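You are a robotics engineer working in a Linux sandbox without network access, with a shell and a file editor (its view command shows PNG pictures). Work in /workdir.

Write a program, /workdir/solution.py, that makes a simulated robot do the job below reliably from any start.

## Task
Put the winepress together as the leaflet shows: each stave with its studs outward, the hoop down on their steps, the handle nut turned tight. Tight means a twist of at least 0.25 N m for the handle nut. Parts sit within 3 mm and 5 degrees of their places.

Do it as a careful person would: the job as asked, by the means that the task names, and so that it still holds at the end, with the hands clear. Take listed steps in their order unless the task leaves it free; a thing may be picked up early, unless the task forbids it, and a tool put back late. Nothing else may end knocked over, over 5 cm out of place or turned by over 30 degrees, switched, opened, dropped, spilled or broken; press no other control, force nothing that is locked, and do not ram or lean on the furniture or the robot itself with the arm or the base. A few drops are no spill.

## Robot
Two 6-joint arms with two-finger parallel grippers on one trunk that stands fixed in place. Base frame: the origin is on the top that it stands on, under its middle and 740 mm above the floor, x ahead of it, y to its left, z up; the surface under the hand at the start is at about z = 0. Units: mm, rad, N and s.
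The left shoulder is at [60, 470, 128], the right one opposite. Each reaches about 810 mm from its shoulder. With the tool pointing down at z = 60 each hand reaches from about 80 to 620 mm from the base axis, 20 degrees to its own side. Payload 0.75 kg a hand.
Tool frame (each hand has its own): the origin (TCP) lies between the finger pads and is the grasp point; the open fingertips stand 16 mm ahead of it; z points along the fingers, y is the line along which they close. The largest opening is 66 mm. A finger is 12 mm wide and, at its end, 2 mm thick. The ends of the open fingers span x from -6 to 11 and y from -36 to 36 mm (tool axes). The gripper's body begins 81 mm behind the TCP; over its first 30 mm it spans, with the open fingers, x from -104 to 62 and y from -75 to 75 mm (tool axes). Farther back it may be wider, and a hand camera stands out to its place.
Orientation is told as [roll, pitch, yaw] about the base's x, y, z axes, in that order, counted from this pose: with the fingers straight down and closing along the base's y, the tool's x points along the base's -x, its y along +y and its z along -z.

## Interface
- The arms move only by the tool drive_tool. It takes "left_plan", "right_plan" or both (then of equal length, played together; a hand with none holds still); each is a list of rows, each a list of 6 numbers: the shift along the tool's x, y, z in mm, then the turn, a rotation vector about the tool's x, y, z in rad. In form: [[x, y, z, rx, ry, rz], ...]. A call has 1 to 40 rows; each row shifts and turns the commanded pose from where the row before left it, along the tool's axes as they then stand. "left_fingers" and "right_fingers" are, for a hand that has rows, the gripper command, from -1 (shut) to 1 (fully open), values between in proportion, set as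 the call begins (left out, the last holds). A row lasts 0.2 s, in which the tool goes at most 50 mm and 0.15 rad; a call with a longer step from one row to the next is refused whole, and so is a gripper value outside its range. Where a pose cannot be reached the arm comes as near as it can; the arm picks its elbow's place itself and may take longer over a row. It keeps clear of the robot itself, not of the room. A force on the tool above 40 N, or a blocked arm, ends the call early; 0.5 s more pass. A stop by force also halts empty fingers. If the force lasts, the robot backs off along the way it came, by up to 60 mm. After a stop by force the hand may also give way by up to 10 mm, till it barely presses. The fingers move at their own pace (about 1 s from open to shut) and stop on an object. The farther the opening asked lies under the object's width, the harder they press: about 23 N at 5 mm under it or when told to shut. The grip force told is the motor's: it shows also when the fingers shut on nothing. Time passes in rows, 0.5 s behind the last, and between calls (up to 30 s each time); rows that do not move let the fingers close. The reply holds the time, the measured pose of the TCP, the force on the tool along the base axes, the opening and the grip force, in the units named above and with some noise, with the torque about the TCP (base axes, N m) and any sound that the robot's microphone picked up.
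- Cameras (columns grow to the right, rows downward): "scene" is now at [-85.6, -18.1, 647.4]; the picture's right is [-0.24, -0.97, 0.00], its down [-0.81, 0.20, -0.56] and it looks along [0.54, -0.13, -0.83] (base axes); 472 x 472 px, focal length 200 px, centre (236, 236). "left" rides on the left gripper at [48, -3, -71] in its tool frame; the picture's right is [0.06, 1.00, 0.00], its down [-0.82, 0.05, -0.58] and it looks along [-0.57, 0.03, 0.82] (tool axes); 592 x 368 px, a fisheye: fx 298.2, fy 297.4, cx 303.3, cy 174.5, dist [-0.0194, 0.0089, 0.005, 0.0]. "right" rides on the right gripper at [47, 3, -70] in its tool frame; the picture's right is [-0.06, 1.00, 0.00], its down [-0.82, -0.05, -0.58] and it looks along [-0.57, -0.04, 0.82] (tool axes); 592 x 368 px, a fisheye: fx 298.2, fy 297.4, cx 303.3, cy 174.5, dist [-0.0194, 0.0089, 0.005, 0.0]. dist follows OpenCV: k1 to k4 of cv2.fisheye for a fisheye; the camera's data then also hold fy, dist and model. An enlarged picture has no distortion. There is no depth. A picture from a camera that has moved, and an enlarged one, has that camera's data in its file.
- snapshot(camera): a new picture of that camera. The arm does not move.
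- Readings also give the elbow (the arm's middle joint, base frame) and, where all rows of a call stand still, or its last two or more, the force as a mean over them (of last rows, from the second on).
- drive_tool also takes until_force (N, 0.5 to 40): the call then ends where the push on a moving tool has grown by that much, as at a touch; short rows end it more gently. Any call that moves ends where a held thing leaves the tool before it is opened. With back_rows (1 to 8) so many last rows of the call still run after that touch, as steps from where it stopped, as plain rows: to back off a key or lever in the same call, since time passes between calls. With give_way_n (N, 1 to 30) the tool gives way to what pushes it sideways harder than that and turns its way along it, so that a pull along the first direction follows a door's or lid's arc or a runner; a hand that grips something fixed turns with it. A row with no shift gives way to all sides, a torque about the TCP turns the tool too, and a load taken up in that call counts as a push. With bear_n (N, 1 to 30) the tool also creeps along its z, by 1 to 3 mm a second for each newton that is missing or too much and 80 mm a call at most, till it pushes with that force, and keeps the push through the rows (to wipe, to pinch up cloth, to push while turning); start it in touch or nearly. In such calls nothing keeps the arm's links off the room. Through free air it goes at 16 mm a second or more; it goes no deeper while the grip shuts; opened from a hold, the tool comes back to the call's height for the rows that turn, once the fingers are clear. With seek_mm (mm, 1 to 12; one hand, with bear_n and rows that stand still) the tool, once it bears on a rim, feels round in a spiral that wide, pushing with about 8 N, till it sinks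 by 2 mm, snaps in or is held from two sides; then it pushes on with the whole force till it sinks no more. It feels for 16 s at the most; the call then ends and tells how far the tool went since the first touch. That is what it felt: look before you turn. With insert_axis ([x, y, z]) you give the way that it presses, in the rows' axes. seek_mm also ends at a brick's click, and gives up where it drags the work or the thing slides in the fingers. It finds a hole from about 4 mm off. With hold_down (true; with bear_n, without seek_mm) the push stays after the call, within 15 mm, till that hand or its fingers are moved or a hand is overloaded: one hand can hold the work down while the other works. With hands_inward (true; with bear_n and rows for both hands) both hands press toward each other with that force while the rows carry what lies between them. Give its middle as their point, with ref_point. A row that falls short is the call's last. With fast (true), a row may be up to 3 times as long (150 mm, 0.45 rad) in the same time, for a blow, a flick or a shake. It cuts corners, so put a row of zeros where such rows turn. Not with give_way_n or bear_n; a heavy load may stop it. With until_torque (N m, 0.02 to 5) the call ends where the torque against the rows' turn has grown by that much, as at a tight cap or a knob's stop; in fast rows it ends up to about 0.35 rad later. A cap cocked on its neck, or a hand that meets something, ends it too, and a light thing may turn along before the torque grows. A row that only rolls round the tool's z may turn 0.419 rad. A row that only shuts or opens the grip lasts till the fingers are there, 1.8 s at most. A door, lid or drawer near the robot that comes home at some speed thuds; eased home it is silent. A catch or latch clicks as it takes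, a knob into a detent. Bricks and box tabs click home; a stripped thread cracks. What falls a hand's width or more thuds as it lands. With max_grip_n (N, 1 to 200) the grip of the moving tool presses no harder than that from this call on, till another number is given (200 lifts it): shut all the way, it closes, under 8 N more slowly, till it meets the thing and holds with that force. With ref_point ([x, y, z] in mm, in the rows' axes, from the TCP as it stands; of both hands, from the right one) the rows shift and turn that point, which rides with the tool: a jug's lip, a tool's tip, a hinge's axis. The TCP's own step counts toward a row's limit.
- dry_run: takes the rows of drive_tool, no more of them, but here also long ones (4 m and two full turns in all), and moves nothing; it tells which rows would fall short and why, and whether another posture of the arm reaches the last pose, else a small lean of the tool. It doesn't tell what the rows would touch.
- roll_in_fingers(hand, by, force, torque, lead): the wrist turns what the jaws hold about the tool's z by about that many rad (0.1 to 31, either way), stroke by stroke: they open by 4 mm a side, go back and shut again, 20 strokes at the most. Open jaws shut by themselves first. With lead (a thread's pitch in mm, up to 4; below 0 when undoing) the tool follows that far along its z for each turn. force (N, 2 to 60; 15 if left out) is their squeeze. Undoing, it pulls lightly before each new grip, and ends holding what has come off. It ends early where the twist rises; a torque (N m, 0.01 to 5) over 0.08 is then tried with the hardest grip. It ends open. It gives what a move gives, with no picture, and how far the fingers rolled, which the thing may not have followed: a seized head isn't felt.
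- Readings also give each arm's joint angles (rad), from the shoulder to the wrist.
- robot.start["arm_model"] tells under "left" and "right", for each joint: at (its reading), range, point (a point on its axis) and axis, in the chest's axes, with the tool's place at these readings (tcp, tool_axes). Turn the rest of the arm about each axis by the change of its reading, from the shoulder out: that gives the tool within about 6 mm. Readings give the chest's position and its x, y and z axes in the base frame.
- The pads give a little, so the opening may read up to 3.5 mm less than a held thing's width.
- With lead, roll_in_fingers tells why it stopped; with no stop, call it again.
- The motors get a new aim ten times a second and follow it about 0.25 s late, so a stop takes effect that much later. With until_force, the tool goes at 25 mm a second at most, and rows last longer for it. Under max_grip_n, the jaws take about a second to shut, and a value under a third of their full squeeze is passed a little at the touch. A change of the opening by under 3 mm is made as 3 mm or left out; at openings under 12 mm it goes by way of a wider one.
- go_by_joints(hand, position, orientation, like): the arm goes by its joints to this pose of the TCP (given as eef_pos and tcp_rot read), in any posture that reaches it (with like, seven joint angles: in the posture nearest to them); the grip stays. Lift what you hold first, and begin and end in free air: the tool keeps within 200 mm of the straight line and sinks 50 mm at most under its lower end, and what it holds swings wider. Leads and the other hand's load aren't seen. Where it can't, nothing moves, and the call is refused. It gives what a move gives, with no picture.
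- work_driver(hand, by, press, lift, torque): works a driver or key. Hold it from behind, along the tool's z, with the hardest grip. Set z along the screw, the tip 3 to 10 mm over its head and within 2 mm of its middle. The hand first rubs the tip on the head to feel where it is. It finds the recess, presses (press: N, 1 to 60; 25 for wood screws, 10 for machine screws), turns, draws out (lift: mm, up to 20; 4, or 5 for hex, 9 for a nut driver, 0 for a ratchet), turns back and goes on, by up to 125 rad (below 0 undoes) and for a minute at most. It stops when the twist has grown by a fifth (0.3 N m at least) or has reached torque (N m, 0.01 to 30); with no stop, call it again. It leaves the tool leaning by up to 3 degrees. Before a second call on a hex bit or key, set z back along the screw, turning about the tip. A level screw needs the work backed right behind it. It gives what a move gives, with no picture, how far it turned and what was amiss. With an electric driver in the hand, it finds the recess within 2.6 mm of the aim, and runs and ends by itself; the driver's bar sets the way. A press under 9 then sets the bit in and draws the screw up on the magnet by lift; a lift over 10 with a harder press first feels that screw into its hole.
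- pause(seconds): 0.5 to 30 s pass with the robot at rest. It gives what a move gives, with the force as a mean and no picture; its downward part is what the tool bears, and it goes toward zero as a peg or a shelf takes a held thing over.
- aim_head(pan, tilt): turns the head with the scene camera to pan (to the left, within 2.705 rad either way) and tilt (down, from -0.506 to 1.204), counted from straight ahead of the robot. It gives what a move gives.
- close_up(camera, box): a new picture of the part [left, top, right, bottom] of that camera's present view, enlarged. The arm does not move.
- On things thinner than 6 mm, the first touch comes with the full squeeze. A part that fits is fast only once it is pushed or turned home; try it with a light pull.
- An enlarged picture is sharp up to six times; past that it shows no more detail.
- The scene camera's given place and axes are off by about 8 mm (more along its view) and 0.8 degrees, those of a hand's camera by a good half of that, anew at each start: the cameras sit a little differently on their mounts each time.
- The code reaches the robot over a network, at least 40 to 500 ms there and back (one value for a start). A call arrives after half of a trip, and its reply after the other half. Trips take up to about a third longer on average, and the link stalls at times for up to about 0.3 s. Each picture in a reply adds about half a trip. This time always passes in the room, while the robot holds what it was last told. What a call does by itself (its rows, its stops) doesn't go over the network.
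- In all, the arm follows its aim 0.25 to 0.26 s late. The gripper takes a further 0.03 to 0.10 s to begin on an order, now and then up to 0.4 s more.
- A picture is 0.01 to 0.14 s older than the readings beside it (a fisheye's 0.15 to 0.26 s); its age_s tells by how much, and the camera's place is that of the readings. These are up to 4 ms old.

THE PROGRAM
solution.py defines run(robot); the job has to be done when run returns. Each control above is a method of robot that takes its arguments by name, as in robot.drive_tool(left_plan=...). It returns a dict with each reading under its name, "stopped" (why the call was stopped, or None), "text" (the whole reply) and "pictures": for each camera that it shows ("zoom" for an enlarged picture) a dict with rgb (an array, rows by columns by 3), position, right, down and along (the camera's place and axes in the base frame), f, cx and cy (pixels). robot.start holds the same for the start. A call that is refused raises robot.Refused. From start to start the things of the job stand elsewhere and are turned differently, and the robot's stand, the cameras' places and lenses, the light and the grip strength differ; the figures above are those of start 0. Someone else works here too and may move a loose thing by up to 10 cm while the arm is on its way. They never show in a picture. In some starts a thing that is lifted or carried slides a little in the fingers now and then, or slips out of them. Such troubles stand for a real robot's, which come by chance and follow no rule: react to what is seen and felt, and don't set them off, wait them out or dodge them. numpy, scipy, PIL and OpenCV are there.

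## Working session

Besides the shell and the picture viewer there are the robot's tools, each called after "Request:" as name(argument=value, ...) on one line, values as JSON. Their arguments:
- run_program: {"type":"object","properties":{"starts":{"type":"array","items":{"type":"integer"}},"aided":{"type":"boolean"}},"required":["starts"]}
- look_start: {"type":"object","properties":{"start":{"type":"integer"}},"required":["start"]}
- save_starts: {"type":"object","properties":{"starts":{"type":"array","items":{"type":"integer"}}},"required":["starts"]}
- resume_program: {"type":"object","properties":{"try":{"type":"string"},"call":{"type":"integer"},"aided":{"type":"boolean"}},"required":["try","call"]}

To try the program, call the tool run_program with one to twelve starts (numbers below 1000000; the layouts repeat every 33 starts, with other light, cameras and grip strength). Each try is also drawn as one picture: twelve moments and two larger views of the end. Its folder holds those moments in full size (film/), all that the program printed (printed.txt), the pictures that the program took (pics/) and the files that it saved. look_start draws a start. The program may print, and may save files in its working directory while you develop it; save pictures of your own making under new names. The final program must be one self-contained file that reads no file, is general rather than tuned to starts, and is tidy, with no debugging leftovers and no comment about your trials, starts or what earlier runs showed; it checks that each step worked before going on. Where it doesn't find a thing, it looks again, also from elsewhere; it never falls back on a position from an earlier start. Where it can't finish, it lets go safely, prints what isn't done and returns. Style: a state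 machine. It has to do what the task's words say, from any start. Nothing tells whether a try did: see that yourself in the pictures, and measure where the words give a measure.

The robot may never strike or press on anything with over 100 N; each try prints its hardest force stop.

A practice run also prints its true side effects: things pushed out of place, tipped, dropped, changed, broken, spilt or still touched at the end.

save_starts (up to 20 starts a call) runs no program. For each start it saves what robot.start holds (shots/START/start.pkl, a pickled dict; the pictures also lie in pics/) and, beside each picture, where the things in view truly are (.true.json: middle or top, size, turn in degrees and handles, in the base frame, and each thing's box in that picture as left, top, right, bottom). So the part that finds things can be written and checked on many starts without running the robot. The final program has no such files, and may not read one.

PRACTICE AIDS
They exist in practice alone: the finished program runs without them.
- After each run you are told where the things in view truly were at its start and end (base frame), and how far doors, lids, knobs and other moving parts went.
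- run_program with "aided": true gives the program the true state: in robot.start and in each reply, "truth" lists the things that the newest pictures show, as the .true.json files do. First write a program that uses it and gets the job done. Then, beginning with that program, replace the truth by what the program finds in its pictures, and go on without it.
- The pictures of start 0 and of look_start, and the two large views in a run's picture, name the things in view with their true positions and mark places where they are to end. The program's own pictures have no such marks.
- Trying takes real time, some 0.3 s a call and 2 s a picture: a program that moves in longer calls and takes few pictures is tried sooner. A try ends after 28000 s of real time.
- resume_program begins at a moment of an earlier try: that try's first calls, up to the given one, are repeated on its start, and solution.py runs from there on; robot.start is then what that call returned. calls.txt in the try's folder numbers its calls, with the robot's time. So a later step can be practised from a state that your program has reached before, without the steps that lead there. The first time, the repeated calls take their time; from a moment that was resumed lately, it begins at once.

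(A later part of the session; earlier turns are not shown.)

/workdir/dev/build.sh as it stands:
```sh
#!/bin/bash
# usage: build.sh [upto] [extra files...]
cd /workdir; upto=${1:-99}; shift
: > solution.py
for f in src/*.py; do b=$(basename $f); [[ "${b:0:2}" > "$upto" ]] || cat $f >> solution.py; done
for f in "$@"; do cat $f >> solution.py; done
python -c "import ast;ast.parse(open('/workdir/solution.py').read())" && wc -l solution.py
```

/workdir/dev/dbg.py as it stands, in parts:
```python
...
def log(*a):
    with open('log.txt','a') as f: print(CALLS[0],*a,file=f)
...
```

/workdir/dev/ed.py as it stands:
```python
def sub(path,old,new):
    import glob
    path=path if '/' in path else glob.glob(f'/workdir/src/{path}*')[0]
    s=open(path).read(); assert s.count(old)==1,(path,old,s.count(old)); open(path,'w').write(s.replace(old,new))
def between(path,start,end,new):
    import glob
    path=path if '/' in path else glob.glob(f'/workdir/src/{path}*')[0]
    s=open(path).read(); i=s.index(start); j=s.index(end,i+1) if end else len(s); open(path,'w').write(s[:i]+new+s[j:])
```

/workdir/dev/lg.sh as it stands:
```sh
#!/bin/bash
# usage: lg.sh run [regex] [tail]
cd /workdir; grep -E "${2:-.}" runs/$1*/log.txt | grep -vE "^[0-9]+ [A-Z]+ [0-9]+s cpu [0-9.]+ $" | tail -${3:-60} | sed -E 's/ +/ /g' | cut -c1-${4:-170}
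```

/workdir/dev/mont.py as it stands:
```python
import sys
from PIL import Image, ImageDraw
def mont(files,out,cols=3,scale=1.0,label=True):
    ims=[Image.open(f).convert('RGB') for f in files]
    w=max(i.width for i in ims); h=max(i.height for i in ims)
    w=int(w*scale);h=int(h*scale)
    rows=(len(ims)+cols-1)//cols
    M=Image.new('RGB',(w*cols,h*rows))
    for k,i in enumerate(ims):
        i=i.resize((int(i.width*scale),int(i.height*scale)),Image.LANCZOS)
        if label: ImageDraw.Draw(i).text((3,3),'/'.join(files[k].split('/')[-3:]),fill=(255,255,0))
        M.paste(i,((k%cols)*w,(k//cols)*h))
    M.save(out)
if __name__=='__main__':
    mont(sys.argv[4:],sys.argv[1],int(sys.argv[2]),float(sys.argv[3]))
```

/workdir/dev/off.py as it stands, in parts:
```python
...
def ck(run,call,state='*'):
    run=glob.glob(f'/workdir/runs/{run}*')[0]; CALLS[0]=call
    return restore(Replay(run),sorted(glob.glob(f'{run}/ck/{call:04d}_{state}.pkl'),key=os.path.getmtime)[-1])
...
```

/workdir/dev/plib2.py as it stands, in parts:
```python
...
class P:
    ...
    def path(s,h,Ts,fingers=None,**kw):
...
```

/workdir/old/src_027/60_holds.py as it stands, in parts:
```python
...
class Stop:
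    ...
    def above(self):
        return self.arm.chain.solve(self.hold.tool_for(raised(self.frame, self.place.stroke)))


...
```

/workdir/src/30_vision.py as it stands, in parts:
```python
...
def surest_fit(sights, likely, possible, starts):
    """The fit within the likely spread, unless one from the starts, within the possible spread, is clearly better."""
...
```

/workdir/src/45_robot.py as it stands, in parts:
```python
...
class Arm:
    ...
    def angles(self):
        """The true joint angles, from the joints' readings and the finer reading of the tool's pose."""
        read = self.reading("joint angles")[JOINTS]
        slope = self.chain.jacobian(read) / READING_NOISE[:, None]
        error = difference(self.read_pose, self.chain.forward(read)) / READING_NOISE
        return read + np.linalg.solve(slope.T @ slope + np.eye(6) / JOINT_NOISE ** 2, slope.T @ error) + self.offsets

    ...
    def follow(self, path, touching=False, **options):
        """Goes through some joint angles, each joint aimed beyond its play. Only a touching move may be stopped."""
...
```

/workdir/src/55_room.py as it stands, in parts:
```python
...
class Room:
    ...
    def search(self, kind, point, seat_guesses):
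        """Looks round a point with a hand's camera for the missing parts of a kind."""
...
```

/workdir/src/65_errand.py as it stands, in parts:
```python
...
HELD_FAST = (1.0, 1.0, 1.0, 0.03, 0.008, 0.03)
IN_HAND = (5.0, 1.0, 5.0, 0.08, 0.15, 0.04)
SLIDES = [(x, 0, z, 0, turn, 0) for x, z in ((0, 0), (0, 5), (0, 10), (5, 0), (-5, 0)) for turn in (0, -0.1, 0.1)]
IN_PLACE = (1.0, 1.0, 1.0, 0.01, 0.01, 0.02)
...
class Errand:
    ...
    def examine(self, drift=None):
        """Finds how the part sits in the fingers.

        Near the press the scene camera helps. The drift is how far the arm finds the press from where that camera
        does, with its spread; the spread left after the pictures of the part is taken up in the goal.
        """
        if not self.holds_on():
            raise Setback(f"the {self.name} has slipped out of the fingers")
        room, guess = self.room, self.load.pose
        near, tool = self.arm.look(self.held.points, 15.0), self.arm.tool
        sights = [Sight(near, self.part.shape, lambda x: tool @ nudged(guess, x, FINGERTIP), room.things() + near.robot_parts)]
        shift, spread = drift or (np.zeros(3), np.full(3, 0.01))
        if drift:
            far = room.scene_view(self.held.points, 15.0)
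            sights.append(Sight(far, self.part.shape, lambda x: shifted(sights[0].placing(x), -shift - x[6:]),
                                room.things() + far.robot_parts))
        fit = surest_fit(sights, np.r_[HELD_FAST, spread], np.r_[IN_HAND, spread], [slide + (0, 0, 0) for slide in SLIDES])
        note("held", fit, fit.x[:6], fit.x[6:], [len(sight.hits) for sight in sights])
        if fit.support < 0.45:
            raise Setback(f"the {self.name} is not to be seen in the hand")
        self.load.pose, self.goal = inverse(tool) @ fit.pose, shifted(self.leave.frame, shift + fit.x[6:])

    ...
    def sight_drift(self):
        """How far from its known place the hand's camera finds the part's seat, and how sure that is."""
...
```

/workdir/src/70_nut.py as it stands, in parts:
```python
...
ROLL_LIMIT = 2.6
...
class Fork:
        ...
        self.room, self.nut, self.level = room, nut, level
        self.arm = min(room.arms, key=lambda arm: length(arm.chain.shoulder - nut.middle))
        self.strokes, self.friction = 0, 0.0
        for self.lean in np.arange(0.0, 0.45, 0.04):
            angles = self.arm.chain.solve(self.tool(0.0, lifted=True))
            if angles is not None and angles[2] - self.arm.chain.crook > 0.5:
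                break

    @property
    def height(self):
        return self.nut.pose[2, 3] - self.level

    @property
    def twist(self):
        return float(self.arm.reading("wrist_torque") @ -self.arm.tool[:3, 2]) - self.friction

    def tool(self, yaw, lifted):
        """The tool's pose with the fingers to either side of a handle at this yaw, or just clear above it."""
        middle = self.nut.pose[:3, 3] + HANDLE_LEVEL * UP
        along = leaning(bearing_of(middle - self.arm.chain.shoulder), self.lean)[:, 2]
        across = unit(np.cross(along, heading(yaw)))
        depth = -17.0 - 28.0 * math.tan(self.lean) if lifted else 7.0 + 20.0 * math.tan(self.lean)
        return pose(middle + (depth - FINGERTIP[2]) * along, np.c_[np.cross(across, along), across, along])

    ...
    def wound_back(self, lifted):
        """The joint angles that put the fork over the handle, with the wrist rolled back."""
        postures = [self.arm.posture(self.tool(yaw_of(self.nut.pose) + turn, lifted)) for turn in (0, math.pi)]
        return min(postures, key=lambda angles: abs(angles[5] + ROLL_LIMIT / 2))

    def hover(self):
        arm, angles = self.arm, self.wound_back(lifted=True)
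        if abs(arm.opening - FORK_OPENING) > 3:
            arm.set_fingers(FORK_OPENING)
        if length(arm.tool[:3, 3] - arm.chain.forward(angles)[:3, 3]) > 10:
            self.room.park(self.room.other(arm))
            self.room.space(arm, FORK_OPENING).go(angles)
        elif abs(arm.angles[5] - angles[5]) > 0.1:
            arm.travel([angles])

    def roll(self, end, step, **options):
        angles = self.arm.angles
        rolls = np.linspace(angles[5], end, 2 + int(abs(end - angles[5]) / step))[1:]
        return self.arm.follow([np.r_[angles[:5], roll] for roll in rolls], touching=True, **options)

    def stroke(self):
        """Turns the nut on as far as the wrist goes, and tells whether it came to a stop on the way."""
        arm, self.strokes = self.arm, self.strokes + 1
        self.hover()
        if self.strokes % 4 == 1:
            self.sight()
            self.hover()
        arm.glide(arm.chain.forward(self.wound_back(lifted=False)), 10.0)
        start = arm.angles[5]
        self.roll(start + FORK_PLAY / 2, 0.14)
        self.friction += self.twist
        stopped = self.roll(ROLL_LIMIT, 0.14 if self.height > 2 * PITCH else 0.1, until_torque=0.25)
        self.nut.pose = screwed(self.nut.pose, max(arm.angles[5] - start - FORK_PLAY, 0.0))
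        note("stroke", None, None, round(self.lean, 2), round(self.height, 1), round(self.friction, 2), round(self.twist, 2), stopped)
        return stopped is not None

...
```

```bash
cd /workdir; ls runs/031_start69/ | grep -E "_nut" | tr '\n' ' '; cd runs/031_start69; python ../../dev/mont.py ../../tmp/m.png 4 0.5 n0569_nut*.jpg n0657_nut*.jpg n0685_nut*.jpg n0714_nut*.jpg; cd ../..; dev/lg.sh 031_start67 "plan|SETBACK|nut|stroke|pull|nudge|TEXT" 200 150 | grep -vE "plan stave" | head -42
```

```text
n0569_nut+.jpg n0569_nut.jpg n0598_nut+.jpg n0598_nut.jpg n0629_nut+.jpg n0629_nut.jpg n0657_nut+.jpg n0657_nut.jpg n0685_nut+.jpg n0685_nut.jpg n0714_nut+.jpg n0714_nut.jpg 22 find 0.84/123 [ 54.7 125.7 -0. ] handle nut 0.7
84 plan drain disc left [ 146. -117. -0.] cost 3/9 slide 36 lean 25 
110 plan pressing plate right [ 179. -330. -0.] cost 5/6 slide 4 lean 25 
135 plan spacer block right [ 516. -320. -0.] cost 4/4 slide 0 lean 25 
150 LOWER 232s cpu 0.6 SETBACK
167 plan spacer block right [ 406. -368. -0.] cost 4/4 slide 0 lean 25 
536 plan hoop right [ 420. -189. 0.] cost 1/6 slide 20 lean 15 
561 plan thrust washer right [150. 125. -0.] cost 3/4 slide 0 lean 25 
587 plan handle nut left [ 57. 118. -0.] cost 8/8 slide 0 lean 25 
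609 pull [-0. -0.1 0. 0.3 0.2 -0.4] -0.7249863804007646 [-10.8 13.5 -14.2]
620 nut 0.82/197 [ 0.1 0.2 -0. -0.1 0.1 0.1] 9.883699034811823
623 stroke 0.28 9.2 -0.02 0.02 None
629 stroke 0.28 8.8 -0.09 -0.01 None
636 stroke 0.28 8.0 -0.05 -0.01 None
642 stroke 0.28 7.1 -0.02 0.03 None
648 nut 0.83/192 [ 0.3 -0.5 -7. -0.1 0.1 -18. ] 0.14468711709933135
652 stroke 0.28 -0.7 -0.03 -0.04 None
658 stroke 0.28 -1.5 0.01 -0.03 None
664 stroke 0.28 -2.3 -0.05 0.06 None
670 stroke 0.28 -3.0 -0.1 0.07 None
676 nut 0.82/130 [ 0.1 0.2 2.7 -0.2 -0. -77.5] -0.27361109632796277
680 stroke 0.28 -1.1 -0.02 -0.21 None
686 TEXT drive_tool stopped in row 7 (left hand): the torque grew by the amount asked; the commanded pose is now the measured one left joints allow a 
686 stroke 0.28 -1.1 -0.05 0.14 stopped in row 7 (left hand): the torque grew by the amount asked; the commanded pose is now the measured one
711 nut 0.77/184 [ 0.1 -0.1 0.9 -0.1 -0.1 -29.3] -0.06880202862078122
716 stroke 0.28 -0.8 -0.03 -0.18 None
722 stroke 0.28 -1.4 -0.67 0.48 None
729 nut 0.81/160 [-0.4 -1. 0.8 0.2 -0. 36.8] -0.6223044199129666
733 TEXT drive_tool stopped in row 16 (left hand): the torque grew by the amount asked; the commanded pose is now the measured one left joints allow a
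733 stroke 0.28 -0.9 -0.02 0.03 stopped in row 16 (left hand): the torque grew by the amount asked; the commanded pose is now the measured one
758 nut 0.71/194 [ 0.3 0.1 0.5 -0.1 0.1 68.6] -0.2048884100167755
761 stroke 0.28 -1.0 0.02 -0.1 None
768 stroke 0.28 -1.7 -0.03 0.0 None
774 stroke 0.28 -2.2 -0.54 0.4 None
781 nut 0.71/118 [ 0.7 0.4 1.6 -0.1 0.2 -15.8] -0.539759720253606
786 stroke 0.28 -1.6 -0.03 -0.01 None
792 stroke 0.28 -2.0 -0.17 0.16 None
796 TEXT drive_tool stopped in row 7 (left hand): the force on the tool passed its limit at 40 N (the readings are from after the stop); the commanded
796 TURN 1470s cpu 0.1 SETBACK
807 TEXT drive_tool stopped in row 10 (left hand): the torque grew by the amount asked; the commanded pose is now the measured one left joints allow a
807 stroke 0.28 -2.0 -0.46 0.49 stopped in row 10 (left hand): the torque grew by the amount asked; the commanded pose is now the measured one
832 nut 0.83/203 [ -0.2 0.5 1.7 -0.2 -0. -53.1] -0.1769885578734871
```

View /workdir/tmp/m.png

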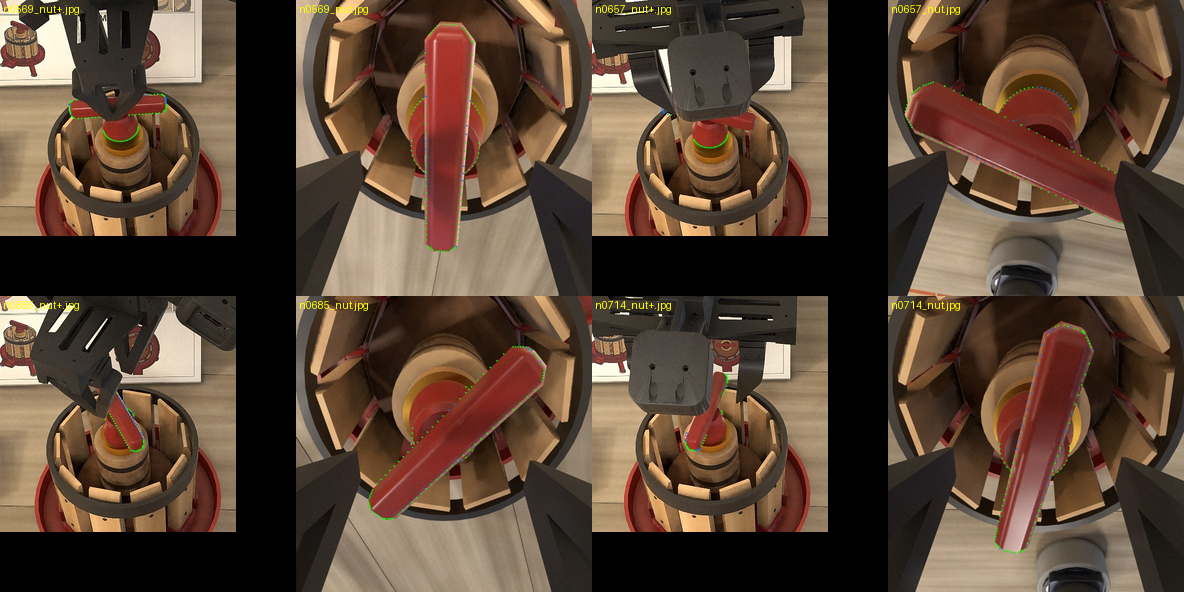

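```bash
cd /workdir; dev/lg.sh 031_start67 "held|hover|push|plan|grasp|check" 400 150 | sed -n 16,34p; for s in 67 68 69; do echo == $s; dev/lg.sh 031_start$s "plan stave|push" 400 150 | awk '/plan/{printf "\n%s",$0} /push/{printf " | %s %s %s",$3,$4,$5}' | tail -15 | cut -c1-200; done; cd runs/031_start67; python ../../dev/mont.py ../../tmp/m.png 3 0.6 n014*_held*.jpg n015[0-7]_held*.jpg
```

```text
128 hover [ -0.6 0.3 107.3 0.2 -0. -0.2]
129 push [-0.4 0.9 5.6 -0.2 -0.2 0.2] 4.0 [1.2 3.1 4.5]
134 check 0.89/272 [-0.1 -0.2 0.2 0. 0. 0. ]
135 plan spacer block right [ 516. -320. -0.] cost 4/4 slide 0 lean 25 
143 grasp [ 1.3 0.4 0.5 -0. -0.1 0.1] 48.6
146 held 0.88/157 [-0.4 -0.1 -0.2 0.1 0.1 -0. ] [0. 0. 0.] [157]
150 held 0.44/223 [ 5.6 0.6 5.1 -0.9 -3.6 0.1] [ 0.2 -0.7 0.2] [153, 70]
153 held 0.51/153 [ 5.7 0.3 3.4 -0.4 -4.3 0.1] [0. 0. 0.] [153]
157 held 0.87/257 [-0.9 -0.2 8.7 0.3 3.9 -0.1] [ 0.6 -0.5 0.5] [151, 106]
159 hover [-0.8 0.5 90.6 -0.1 0.1 0.1]
160 push [-0.3 0.9 77.4 0.1 -0.1 0.3] 78.0 [12.1 21.8 6.4]
160 hover [-0.3 0.9 77.4 0.1 -0.1 0.3]
161 push [-0.5 0.9 -0.1 0.3 -0.2 0.1] -1.5 [1.9 4. 6.3]
166 check 0.91/256 [-0.3 -0.4 0.1 -0. -0. -0. ]
167 plan spacer block right [ 406. -368. -0.] cost 4/4 slide 0 lean 25 
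175 grasp [-0. -0.1 -0.7 -0.3 -0. 0.1] 48.6
178 held 0.85/156 [-0.2 -0.1 0. 0.2 -0.1 -0.1] [0. 0. 0.] [156]
182 held 0.93/187 [ 0. -0. -0. 0. 0.1 0. ] [ 0.2 -0.5 0.2] [157, 30]
184 hover [-0.5 1.7 61.3 0.2 -0.4 -0.3]
== 67
 | [ -0.2 0.4 | [ 0.3 0.7 | [ -0.6 0.3 | [-0.4 0.9 5.6 | [-0.3 0.9 77.4 | [-0.5 0.9 -0.1 | [-0.1 -0.6 46.8 | [ 0.4 0.2 | [ 0.1 0.5 | [ 0.9 0.7 | [ 0.2 0. | [ 0. 1.4 | [ 0.5 0.3 | [ 0.7 -1.3 | [ 2.2 0.
== 68
 | [ -0.5 0.1 | [-0.4 1.5 46.3 | [ -0.5 0.3 | [-0.2 1.4 13.1 | [ 0.2 -0.3 | [ 0.3 0.5 | [-0.3 0.5 47.7 | [ 0.1 0.4 | [ 0.3 0. | [ 0.7 -1.6 | [ 0. 0.8 | [-0.5 -2.1 1.2 | [-0.2 0.6 0.5 | [-1.2 0.3 12.7 
== 69
 | [ -1. 0.2 | [-0.4 -0.3 35.8 | [ 0.1 -0.6 | [-0.3 -0.8 4.7 | [-0.6 1.2 75.5 | [ 0.4 -0.3 | [ 0.1 -0.4 | [ 0.6 -0.4 | [ 0. -0.5 | [-0.2 -0.3 1.2 | [-0. 0.3 17.5 | [-0.7 0.4 13.7 | [-0.3 -0. 1.8 | [-0
```

```bash
cd /workdir; cat > dev/sum.py <<'E'
import sys,glob,re
for d in sorted(glob.glob(f'/workdir/runs/{sys.argv[1]}*')):
    out=[];tw=[];nuts=[];st=0
    for l in open(d+'/log.txt'):
        w=l.split()
        if len(w)<2: continue
        if w[1]=='plan':
            m=re.search(r'plan\s+(\w+).*?(left|right).*lean (-?\d+)(.*)',l); out.append([m[1][:2]+m[2][0].upper()+m[3]+('>' if '->' in m[4] else ''),0,'',w[0]])
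        elif w[1]=='held' and out: out[-1][1]+=1
        elif 'SETBACK' in l and out: out[-1][2]+=f'!{w[1][:3]}@{w[0]}'
        elif w[1]=='nudge': out[-1][2]+=f'+nudge@{w[0]}'
        elif w[1]=='stroke': st+=1
        elif w[1]=='twist': tw.append(w[-1])
        elif w[1]=='nut': nuts.append(f'{float(w[-1]):.1f}')
    print(d.split('/')[-1][4:],' '.join(a+(f'*{n-1}@{c}' if n>2 else '')+s for a,n,s,c in out),f'| strokes {st} h',' '.join(nuts),'tw',' '.join(tw[-4:]))
E
python dev/sum.py 031
```

```text
start67 drL25 prR25 spR25*3@135!LOW@150 spR25 stL-0> stR25*2@218 stL-25 stL-0> stR15 stL15 stL45*3@362 stL-15 stL25 stL0 stL15 stL15 hoR15 thR25 haL25!TUR@796 | strokes 21 h 9.9 0.1 -0.3 -0.1 -0.6 -0.2 -0.5 -0.2 0.1 tw 0.5 0.49 0.51 0.45
start68 drR0 prR0 spR25 spR0 stL-25 stL15 stL-0> stR15 stL15 stL0> stR15*2@344 stL0 stL25 stL0 stL15 stL15 hoR-0 thL15 haL25 | strokes 13 h 8.6 6.6 3.0 -0.3 -1.2 tw 0.51 0.54 0.57 0.64
start69 drL25 prR25 spR25 spR25 stL0 stL0*2@218 stL0 stL15 stL-0 stL-25 stL-0 stL-35 stL15 stL-15 hoR15 thL-25!APP@497 thL-15 haL25!TUR@618 | strokes 21 h 10.2 9.2 9.3 10.6 -0.1 -0.2 tw 
```

View /workdir/tmp/m.png

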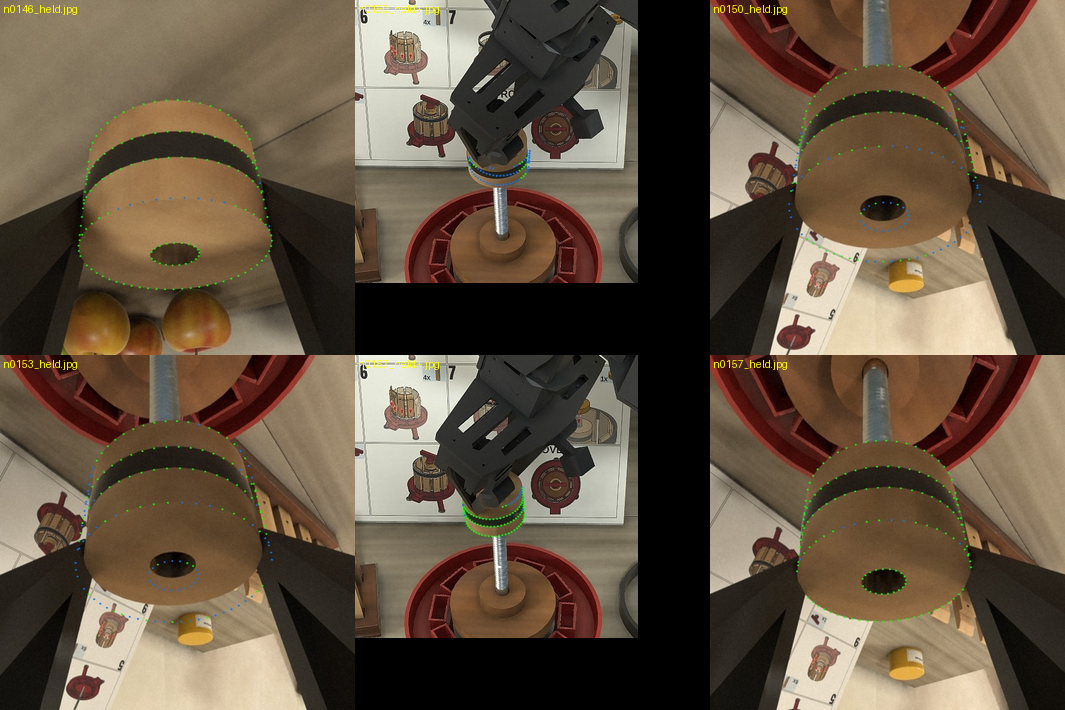

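```bash
cd /workdir; python - <<'E'
import sys; sys.path.insert(0,'dev')
from ed import *
sub('70','''    @property
    def twist(self):''','''    @property
    def rolled(self):
        """The wrist's angle, counted clockwise as seen from above."""
        return self.arm.chain.sense * self.arm.angles[5]

    @property
    def twist(self):''')
sub('70','abs(angles[5] + ROLL_LIMIT / 2))','abs(self.arm.chain.sense * angles[5] + ROLL_LIMIT / 2))')
between('70','    def roll(self','    def stroke','''    def roll(self, end, step, **options):
        others, rolls = self.arm.angles[:5], np.linspace(self.rolled, end, 2 + int(abs(end - self.rolled) / step))
        return self.arm.follow([np.r_[others, self.arm.chain.sense * roll] for roll in rolls[1:]], touching=True, **options)

''')
s=open('src/70_nut.py').read()
i=s.index('    def stroke'); s=s[:i]+s[i:].replace('arm.angles[5]','self.rolled').replace('self.self.','self.')
open('src/70_nut.py','w').write(s)
sub('65','IN_HAND = (5.0, 1.0, 5.0, 0.08, 0.15, 0.04)\nSLIDES = [(x, 0, z, 0, turn, 0) for x, z in ((0, 0), (0, 5), (0, 10), (5, 0), (-5, 0)) for turn in (0, -0.1, 0.1)]',
 'IN_HAND = (7.0, 1.0, 10.0, 0.08, 0.15, 0.04)\nSLIDES = [(0, 0, -down) for down in (0, 4, 8, 12, 16, 20)] + [(x, y, 0) for x, y in ((5, 0), (-5, 0), (0, 5), (0, -5))]')
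sub('65','''        fit = surest_fit(sights, np.r_[HELD_FAST, spread], np.r_[IN_HAND, spread], [slide + (0, 0, 0) for slide in SLIDES])''',
'''        starts = [np.r_[(slide @ tool[:3, :3]) * [1, 0, 1], 0, turn, np.zeros(4)] for slide in SLIDES for turn in (0, -0.1, 0.1)]
        fit = surest_fit(sights, np.r_[HELD_FAST, spread], np.r_[IN_HAND, spread], starts)''')
E
sed -n '/def stroke/,$p' src/70_nut.py; cat > tmp/a.py <<'E'
exec(open('/workdir/dev/off.py').read())
import glob
print([os.path.basename(f) for f in sorted(glob.glob('/workdir/runs/031_start67/ck/01[45]*'))])
job=ck('031_start67',147,'LOWER'); t=time.time(); job.errand.examine(job.errand.sight_drift()); print(time.time()-t)
E
python tmp/a.py
```

```text
    def stroke(self):
        """Turns the nut on as far as the wrist goes, and tells whether it came to a stop on the way."""
        arm, self.strokes = self.arm, self.strokes + 1
        self.hover()
        if self.strokes % 4 == 1:
            self.sight()
            self.hover()
        arm.glide(arm.chain.forward(self.wound_back(lifted=False)), 10.0)
        start = self.rolled
        self.roll(start + FORK_PLAY / 2, 0.14)
        self.friction += self.twist
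        stopped = self.roll(ROLL_LIMIT, 0.14 if self.height > 2 * PITCH else 0.1, until_torque=0.25)
        self.nut.pose = screwed(self.nut.pose, max(self.rolled - start - FORK_PLAY, 0.0))
        note("stroke", None, None, round(self.lean, 2), round(self.height, 1), round(self.friction, 2), round(self.twist, 2), stopped)
        return stopped is not None

    def pull_tight(self):
        """Rolls on in small steps, and tells whether the twist has reached its mark twice running."""
        arm, start, reached = self.arm, self.rolled, 0
        for _ in range(20):
            if reached == 2 or self.rolled > ROLL_LIMIT + 0.25:
                break
            arm.drive([arm.command @ standing([0, 0, 0], 0.03)] * 3)
            reached = reached + 1 if self.twist > TWIST else 0
            note("twist", None, None, round(self.rolled - start, 3), round(self.twist, 2))
        self.nut.pose = screwed(self.nut.pose, self.rolled - start)
        return reached == 2

    def withdraw(self):
        """Eases the fingers off the handle and lifts them clear."""
        arm = self.arm
        self.roll(self.rolled - FORK_PLAY / 2, 0.14)
        arm.glide(pose(self.tool(0.0, lifted=True)[:3, 3], arm.tool[:3, :3]), 10.0, touching=True)


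['0140_GRASP.pkl', '0144_CARRY.pkl', '0147_LOWER.pkl', '0150_RECOVER.pkl', '0151_CARRY.pkl', '0154_LOWER.pkl']
150 held 0.89/239 [ 5.1  0.1 11.8 -0.1 -0.4  0. ] [ 0.5 -0.4  0.4] [150, 89]
0.9126040935516357
```

```bash
cd /workdir; dev/build.sh 99 dev/dbg.py
```

```text
2404 solution.py
```

Request:
run_program(starts=[100,102,70,71,72,73,74,75])

```text
start 100: the program ran to its end; ended at 1520 s after 711 calls; force stops 0; side effects: none; picture: runs/032_start100/film.png
truly, at the start (base frame, mm): press pan middle [354.0, 15.0, 100.0], turned -96.0 degrees; stave middle [429.0, 380.0, 62.0], turned -82.0 degrees; stave middle [436.0, 332.0, 62.0], turned -82.0 degrees; stave middle [443.0, 285.0, 62.0], turned -82.0 degrees; stave middle [449.0, 237.0, 62.0], turned -82.0 degrees; stave middle [456.0, 190.0, 62.0], turned -82.0 degrees; stave middle [379.0, 373.0, 62.0], turned -82.0 degrees; stave middle [386.0, 325.0, 62.0], turned -82.0 degrees; stave middle [393.0, 278.0, 62.0], turned -82.0 degrees; stave middle [400.0, 230.0, 62.0], turned -82.0 degrees; stave middle [407.0, 183.0, 62.0], turned -82.0 degrees; hoop middle [426.0, -184.0, 9.0], turned -88.0 degrees; drain disc middle [152.0, -114.0, 11.0], turned 168.0 degrees; pressing plate middle [187.0, -326.0, 15.0], turned -28.0 degrees; spacer block middle [414.0, -364.0, 15.0], turned 13.0 degrees; spacer block middle [523.0, -314.0, 15.0], turned -158.0 degrees
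truly, at the end (base frame, mm): press pan middle [354.0, 15.0, 100.0], turned -96.0 degrees; stave middle [418.0, -11.0, 118.0], turned 66.0 degrees; stave middle [393.0, -40.0, 118.0], turned 31.0 degrees; stave middle [355.0, -48.0, 118.0], turned -5.0 degrees; stave middle [319.0, -33.0, 118.0], turned -41.0 degrees; stave middle [299.0, 1.0, 118.0], turned -77.0 degrees; stave middle [423.0, 28.0, 118.0], turned 103.0 degrees; stave middle [402.0, 61.0, 118.0], turned 138.0 degrees; stave middle [367.0, 77.0, 118.0], turned 174.0 degrees; stave middle [329.0, 69.0, 118.0], turned -149.0 degrees; stave middle [303.0, 40.0, 118.0], turned -114.0 degrees; hoop middle [361.0, 14.0, 161.0], turned -141.0 degrees; drain disc middle [361.0, 14.0, 73.0], turned -138.0 degrees; pressing plate middle [360.0, 15.0, 99.0], turned -142.0 degrees; spacer block middle [360.0, 14.0, 159.0], turned 127.0 degrees; spacer block middle [362.0, 14.0, 129.0], turned -67.0 degrees
The winepress is together and its nut is tight.
seats left 0 calls 711

start 102: the program ran to its end; ended at 1272 s after 666 calls; force stops 0; side effects: none; picture: runs/032_start102/film.png
truly, at the start (base frame, mm): press pan middle [289.0, 53.0, 100.0], turned 97.0 degrees; stave middle [374.0, 448.0, 62.0], turned -88.0 degrees; stave middle [376.0, 400.0, 62.0], turned -88.0 degrees; stave middle [378.0, 352.0, 62.0], turned -88.0 degrees; stave middle [380.0, 304.0, 62.0], turned -88.0 degrees; stave middle [382.0, 256.0, 62.0], turned -88.0 degrees; stave middle [324.0, 446.0, 62.0], turned -88.0 degrees; stave middle [326.0, 398.0, 62.0], turned -88.0 degrees; stave middle [328.0, 350.0, 62.0], turned -88.0 degrees; stave middle [330.0, 302.0, 62.0], turned -88.0 degrees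; stave middle [332.0, 254.0, 62.0], turned -88.0 degrees; hoop middle [370.0, -174.0, 9.0], turned -93.0 degrees; drain disc middle [215.0, -145.0, 11.0], turned -85.0 degrees; pressing plate middle [207.0, -330.0, 15.0], turned 151.0 degrees; spacer block middle [549.0, -268.0, 15.0], turned 2.0 degrees; spacer block middle [3.0, -148.0, 15.0], turned -81.0 degrees
truly, at the end (base frame, mm): press pan middle [289.0, 53.0, 100.0], turned 97.0 degrees; stave middle [220.0, 64.0, 118.0], turned -101.0 degrees; stave middle [239.0, 98.0, 118.0], turned -137.0 degrees; stave middle [274.0, 115.0, 118.0], turned -173.0 degrees; stave middle [312.0, 107.0, 118.0], turned 151.0 degrees; stave middle [339.0, 79.0, 118.0], turned 115.0 degrees; stave middle [225.0, 25.0, 118.0], turned -65.0 degrees; stave middle [252.0, -3.0, 118.0], turned -29.0 degrees; stave middle [290.0, -10.0, 118.0], turned 7.0 degrees; stave middle [325.0, 7.0, 118.0], turned 43.0 degrees; stave middle [343.0, 41.0, 118.0], turned 79.0 degrees; hoop middle [281.0, 53.0, 161.0], turned -146.0 degrees; drain disc middle [282.0, 52.0, 73.0], turned -115.0 degrees; pressing plate middle [281.0, 52.0, 99.0], turned -105.0 degrees; spacer block middle [282.0, 53.0, 129.0], turned 93.0 degrees; spacer block middle [281.0, 53.0, 159.0], turned -36.0 degrees
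The winepress is together and its nut is tight.
seats left 0 calls 666

start 70: the program ran to its end; ended at 1531 s after 719 calls; force stops 0; side effects: none; picture: runs/032_start70/film.png
truly, at the start (base frame, mm): press pan middle [333.0, 12.0, 100.0], turned -83.0 degrees; stave middle [454.0, 376.0, 62.0], turned -95.0 degrees; stave middle [450.0, 329.0, 62.0], turned -95.0 degrees; stave middle [446.0, 281.0, 62.0], turned -95.0 degrees; stave middle [442.0, 233.0, 62.0], turned -95.0 degrees; stave middle [438.0, 185.0, 62.0], turned -95.0 degrees; stave middle [405.0, 381.0, 62.0], turned -95.0 degrees; stave middle [401.0, 333.0, 62.0], turned -95.0 degrees; stave middle [397.0, 285.0, 62.0], turned -95.0 degrees; stave middle [393.0, 237.0, 62.0], turned -95.0 degrees; stave middle [389.0, 189.0, 62.0], turned -95.0 degrees; hoop middle [458.0, -279.0, 9.0], turned -6.0 degrees; drain disc middle [291.0, -207.0, 11.0], turned 3.0 degrees; pressing plate middle [287.0, -379.0, 15.0], turned 175.0 degrees; spacer block middle [125.0, -325.0, 15.0], turned -148.0 degrees; spacer block middle [483.0, -419.0, 15.0], turned -73.0 degrees
truly, at the end (base frame, mm): press pan middle [333.0, 12.0, 100.0], turned -83.0 degrees; stave middle [402.0, 0.0, 118.0], turned 79.0 degrees; stave middle [383.0, -33.0, 118.0], turned 43.0 degrees; stave middle [348.0, -50.0, 118.0], turned 7.0 degrees; stave middle [310.0, -42.0, 118.0], turned -29.0 degrees; stave middle [283.0, -14.0, 118.0], turned -65.0 degrees; stave middle [398.0, 39.0, 118.0], turned 115.0 degrees; stave middle [371.0, 68.0, 118.0], turned 151.0 degrees; stave middle [333.0, 75.0, 118.0], turned -173.0 degrees; stave middle [297.0, 59.0, 118.0], turned -137.0 degrees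; stave middle [278.0, 24.0, 118.0], turned -101.0 degrees; hoop middle [340.0, 12.0, 161.0], turned -48.0 degrees; drain disc middle [341.0, 13.0, 73.0], turned -61.0 degrees; pressing plate middle [341.0, 12.0, 99.0], turned 134.0 degrees; spacer block middle [341.0, 12.0, 159.0], turned 16.0 degrees; spacer block middle [340.0, 12.0, 129.0], turned -90.0 degrees
The winepress is together and its nut is tight.
seats left 0 calls 719

start 71: the program ran to its end; ended at 1779 s after 853 calls; force stops 1, the hardest at 48 N; side effects: none; picture: runs/032_start71/film.png
truly, at the start (base frame, mm): press pan middle [311.0, -140.0, 100.0], turned 98.0 degrees; stave middle [375.0, 245.0, 62.0], turned -101.0 degrees; stave middle [366.0, 198.0, 62.0], turned -101.0 degrees; stave middle [357.0, 151.0, 62.0], turned -101.0 degrees; stave middle [348.0, 104.0, 62.0], turned -101.0 degrees; stave middle [338.0, 57.0, 62.0], turned -101.0 degrees; stave middle [326.0, 255.0, 62.0], turned -101.0 degrees; stave middle [317.0, 208.0, 62.0], turned -101.0 degrees; stave middle [308.0, 161.0, 62.0], turned -101.0 degrees; stave middle [298.0, 114.0, 62.0], turned -101.0 degrees; stave middle [289.0, 67.0, 62.0], turned -101.0 degrees; hoop middle [437.0, -367.0, 9.0], turned -115.0 degrees; drain disc middle [188.0, -371.0, 11.0], turned 90.0 degrees; pressing plate middle [234.0, -577.0, 15.0], turned -162.0 degrees; spacer block middle [403.0, -560.0, 15.0], turned -88.0 degrees; spacer block middle [501.0, -520.0, 15.0], turned 94.0 degrees
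truly, at the end (base frame, mm): press pan middle [311.0, -140.0, 100.0], turned 98.0 degrees; stave middle [296.0, -79.0, 118.0], turned -172.0 degrees; stave middle [334.0, -86.0, 118.0], turned 152.0 degrees; stave middle [361.0, -114.0, 118.0], turned 116.0 degrees; stave middle [274.0, -197.0, 118.0], turned -28.0 degrees; stave middle [247.0, -168.0, 118.0], turned -64.0 degrees; stave middle [312.0, -203.0, 118.0], turned 8.0 degrees; stave middle [348.0, -187.0, 118.0], turned 43.0 degrees; stave middle [365.0, -152.0, 118.0], turned 80.0 degrees; stave middle [261.0, -96.0, 118.0], turned -136.0 degrees; stave middle [242.0, -130.0, 118.0], turned -100.0 degrees; hoop middle [303.0, -141.0, 161.0], turned -71.0 degrees; drain disc middle [304.0, -141.0, 73.0], turned 50.0 degrees; pressing plate middle [304.0, -142.0, 99.0], turned 2.0 degrees; spacer block middle [304.0, -142.0, 159.0], turned -21.0 degrees; spacer block middle [304.0, -141.0, 129.0], turned 162.0 degrees
grasp: the right arm was stopped: stopped in row 7 (right hand): the held thing left the tool; the commanded pose is now the measured one
check: the stave is not where it was left
grasp: the right arm was stopped: stopped in row 2 (right hand): the force on the tool passed its limit at 48 N (the readings are from after the stop); the commanded pose is now the measured one
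The winepress is together and its nut is tight.
seats left 0 calls 853

start 72: the program ran to its end; ended at 1433 s after 775 calls; force stops 0; side effects: none; picture: runs/032_start72/film.png
truly, at the start (base frame, mm): press pan middle [306.0, -97.0, 100.0], turned -89.0 degrees; stave middle [424.0, 279.0, 62.0], turned -90.0 degrees; stave middle [424.0, 231.0, 62.0], turned -90.0 degrees; stave middle [424.0, 183.0, 62.0], turned -90.0 degrees; stave middle [425.0, 135.0, 62.0], turned -90.0 degrees; stave middle [425.0, 87.0, 62.0], turned -90.0 degrees; stave middle [374.0, 279.0, 62.0], turned -90.0 degrees; stave middle [374.0, 231.0, 62.0], turned -90.0 degrees; stave middle [374.0, 183.0, 62.0], turned -90.0 degrees; stave middle [375.0, 135.0, 62.0], turned -90.0 degrees; stave middle [375.0, 87.0, 62.0], turned -90.0 degrees; hoop middle [365.0, -311.0, 9.0], turned -96.0 degrees; drain disc middle [102.0, -298.0, 11.0], turned -7.0 degrees; pressing plate middle [439.0, -508.0, 15.0], turned 18.0 degrees; spacer block middle [303.0, -452.0, 15.0], turned 68.0 degrees; spacer block middle [552.0, -230.0, 15.0], turned 30.0 degrees
truly, at the end (base frame, mm): press pan middle [306.0, -97.0, 100.0], turned -89.0 degrees; stave middle [373.0, -116.0, 118.0], turned 72.0 degrees; stave middle [350.0, -147.0, 118.0], turned 37.0 degrees; stave middle [314.0, -160.0, 118.0], turned 1.0 degrees; stave middle [276.0, -47.0, 118.0], turned -143.0 degrees; stave middle [253.0, -79.0, 118.0], turned -107.0 degrees; stave middle [372.0, -78.0, 118.0], turned 109.0 degrees; stave middle [349.0, -46.0, 118.0], turned 145.0 degrees; stave middle [277.0, -149.0, 118.0], turned -35.0 degrees; stave middle [253.0, -118.0, 118.0], turned -72.0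 degrees; stave middle [312.0, -34.0, 118.0], turned -179.0 degrees; hoop middle [313.0, -97.0, 161.0], turned -74.0 degrees; drain disc middle [314.0, -97.0, 73.0], turned -19.0 degrees; pressing plate middle [313.0, -97.0, 99.0], turned 92.0 degrees; spacer block middle [313.0, -98.0, 159.0], turned 129.0 degrees; spacer block middle [314.0, -97.0, 129.0], turned -18.0 degrees
The winepress is together and its nut is tight.
seats left 0 calls 775

start 73: the program ran to its end; ended at 1604 s after 688 calls; force stops 0; side effects: none; picture: runs/032_start73/film.png
truly, at the start (base frame, mm): press pan middle [324.0, 37.0, 100.0], turned -91.0 degrees; stave middle [294.0, 403.0, 62.0], turned -83.0 degrees; stave middle [300.0, 356.0, 62.0], turned -83.0 degrees; stave middle [306.0, 308.0, 62.0], turned -83.0 degrees; stave middle [312.0, 260.0, 62.0], turned -83.0 degrees; stave middle [317.0, 213.0, 62.0], turned -83.0 degrees; stave middle [245.0, 397.0, 62.0], turned -83.0 degrees; stave middle [251.0, 350.0, 62.0], turned -83.0 degrees; stave middle [256.0, 302.0, 62.0], turned -83.0 degrees; stave middle [262.0, 254.0, 62.0], turned -83.0 degrees; stave middle [268.0, 207.0, 62.0], turned -83.0 degrees; hoop middle [403.0, -223.0, 9.0], turned -95.0 degrees; drain disc middle [184.0, -141.0, 11.0], turned -106.0 degrees; pressing plate middle [203.0, -315.0, 15.0], turned -138.0 degrees; spacer block middle [381.0, -377.0, 15.0], turned -173.0 degrees; spacer block middle [613.0, -273.0, 15.0], turned 121.0 degrees
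truly, at the end (base frame, mm): press pan middle [324.0, 37.0, 100.0], turned -91.0 degrees; stave middle [391.0, 17.0, 118.0], turned 71.0 degrees; stave middle [368.0, -15.0, 118.0], turned 35.0 degrees; stave middle [330.0, -26.0, 118.0], turned -1.0 degrees; stave middle [294.0, -14.0, 118.0], turned -37.0 degrees; stave middle [271.0, 18.0, 118.0], turned -73.0 degrees; stave middle [391.0, 55.0, 118.0], turned 107.0 degrees; stave middle [369.0, 87.0, 118.0], turned 143.0 degrees; stave middle [332.0, 100.0, 118.0], turned 180.0 degrees; stave middle [295.0, 88.0, 118.0], turned -145.0 degrees; stave middle [271.0, 57.0, 118.0], turned -109.0 degrees; hoop middle [331.0, 36.0, 161.0], turned 24.0 degrees; drain disc middle [331.0, 37.0, 73.0], turned -106.0 degrees; pressing plate middle [331.0, 37.0, 99.0], turned 29.0 degrees; spacer block middle [332.0, 37.0, 159.0], turned 42.0 degrees; spacer block middle [332.0, 37.0, 129.0], turned 132.0 degrees
The winepress is together and its nut is tight.
seats left 0 calls 688

start 74: the program ran to its end; ended at 1230 s after 656 calls; force stops 0; side effects: none; picture: runs/032_start74/film.png
truly, at the start (base frame, mm): press pan middle [367.0, 51.0, 100.0], turned 14.0 degrees; stave middle [328.0, 466.0, 62.0], turned -70.0 degrees; stave middle [344.0, 421.0, 62.0], turned -70.0 degrees; stave middle [361.0, 376.0, 62.0], turned -70.0 degrees; stave middle [377.0, 331.0, 62.0], turned -70.0 degrees; stave middle [393.0, 285.0, 62.0], turned -70.0 degrees; stave middle [281.0, 449.0, 62.0], turned -70.0 degrees; stave middle [297.0, 404.0, 62.0], turned -70.0 degrees; stave middle [314.0, 359.0, 62.0], turned -70.0 degrees; stave middle [330.0, 314.0, 62.0], turned -70.0 degrees;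 stave middle [346.0, 268.0, 62.0], turned -70.0 degrees; hoop middle [387.0, -201.0, 9.0], turned -80.0 degrees; drain disc middle [143.0, 10.0, 11.0], turned -12.0 degrees; pressing plate middle [150.0, -233.0, 15.0], turned 10.0 degrees; spacer block middle [223.0, -364.0, 15.0], turned 64.0 degrees; spacer block middle [530.0, -187.0, 15.0], turned 165.0 degrees
truly, at the end (base frame, mm): press pan middle [367.0, 51.0, 100.0], turned 14.0 degrees; stave middle [370.0, 121.0, 118.0], turned 176.0 degrees; stave middle [405.0, 106.0, 118.0], turned 140.0 degrees; stave middle [426.0, 73.0, 118.0], turned 104.0 degrees; stave middle [424.0, 34.0, 118.0], turned 68.0 degrees; stave middle [398.0, 5.0, 118.0], turned 32.0 degrees; stave middle [332.0, 112.0, 118.0], turned -148.0 degrees; stave middle [307.0, 81.0, 118.0], turned -112.0 degrees; stave middle [303.0, 43.0, 118.0], turned -76.0 degrees; stave middle [324.0, 10.0, 118.0], turned -40.0 degrees; stave middle [361.0, -5.0, 118.0], turned -4.0 degrees; hoop middle [365.0, 57.0, 161.0], turned 179.0 degrees; drain disc middle [365.0, 59.0, 73.0], turned 56.0 degrees; pressing plate middle [365.0, 58.0, 99.0], turned -175.0 degrees; spacer block middle [365.0, 59.0, 159.0], turned -85.0 degrees; spacer block middle [365.0, 58.0, 129.0], turned 137.0 degrees
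The winepress is together and its nut is tight.
seats left 0 calls 656

start 75: the program ran to its end; ended at 1311 s after 693 calls; force stops 0; side effects: none; picture: runs/032_start75/film.png
truly, at the start (base frame, mm): press pan middle [327.0, 7.0, 100.0], turned 171.0 degrees; stave middle [353.0, 399.0, 62.0], turned -101.0 degrees; stave middle [343.0, 352.0, 62.0], turned -101.0 degrees; stave middle [334.0, 305.0, 62.0], turned -101.0 degrees; stave middle [325.0, 258.0, 62.0], turned -101.0 degrees; stave middle [316.0, 211.0, 62.0], turned -101.0 degrees; stave middle [304.0, 409.0, 62.0], turned -101.0 degrees; stave middle [294.0, 362.0, 62.0], turned -101.0 degrees; stave middle [285.0, 315.0, 62.0], turned -101.0 degrees; stave middle [276.0, 267.0, 62.0], turned -101.0 degrees; stave middle [266.0, 220.0, 62.0], turned -101.0 degrees; hoop middle [370.0, -215.0, 9.0], turned -90.0 degrees; drain disc middle [178.0, -250.0, 11.0], turned 21.0 degrees; pressing plate middle [247.0, -461.0, 15.0], turned -107.0 degrees; spacer block middle [128.0, -59.0, 15.0], turned -153.0 degrees; spacer block middle [407.0, -446.0, 15.0], turned -50.0 degrees
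truly, at the end (base frame, mm): press pan middle [327.0, 7.0, 100.0], turned 170.0 degrees; stave middle [297.0, -56.0, 118.0], turned -28.0 degrees; stave middle [270.0, -28.0, 118.0], turned -64.0 degrees; stave middle [264.0, 10.0, 118.0], turned -100.0 degrees; stave middle [282.0, 45.0, 118.0], turned -136.0 degrees; stave middle [317.0, 62.0, 118.0], turned -172.0 degrees; stave middle [335.0, -63.0, 118.0], turned 8.0 degrees; stave middle [370.0, -45.0, 118.0], turned 45.0 degrees; stave middle [388.0, -11.0, 118.0], turned 80.0 degrees; stave middle [383.0, 28.0, 118.0], turned 116.0 degrees; stave middle [355.0, 56.0, 118.0], turned 152.0 degrees; hoop middle [325.0, -1.0, 161.0], turned -140.0 degrees; drain disc middle [326.0, 0.0, 73.0], turned -45.0 degrees; pressing plate middle [326.0, -1.0, 99.0], turned -171.0 degrees; spacer block middle [327.0, 0.0, 129.0], turned -85.0 degrees; spacer block middle [325.0, 0.0, 159.0], turned 79.0 degrees
The winepress is together and its nut is tight.
seats left 0 calls 693
```

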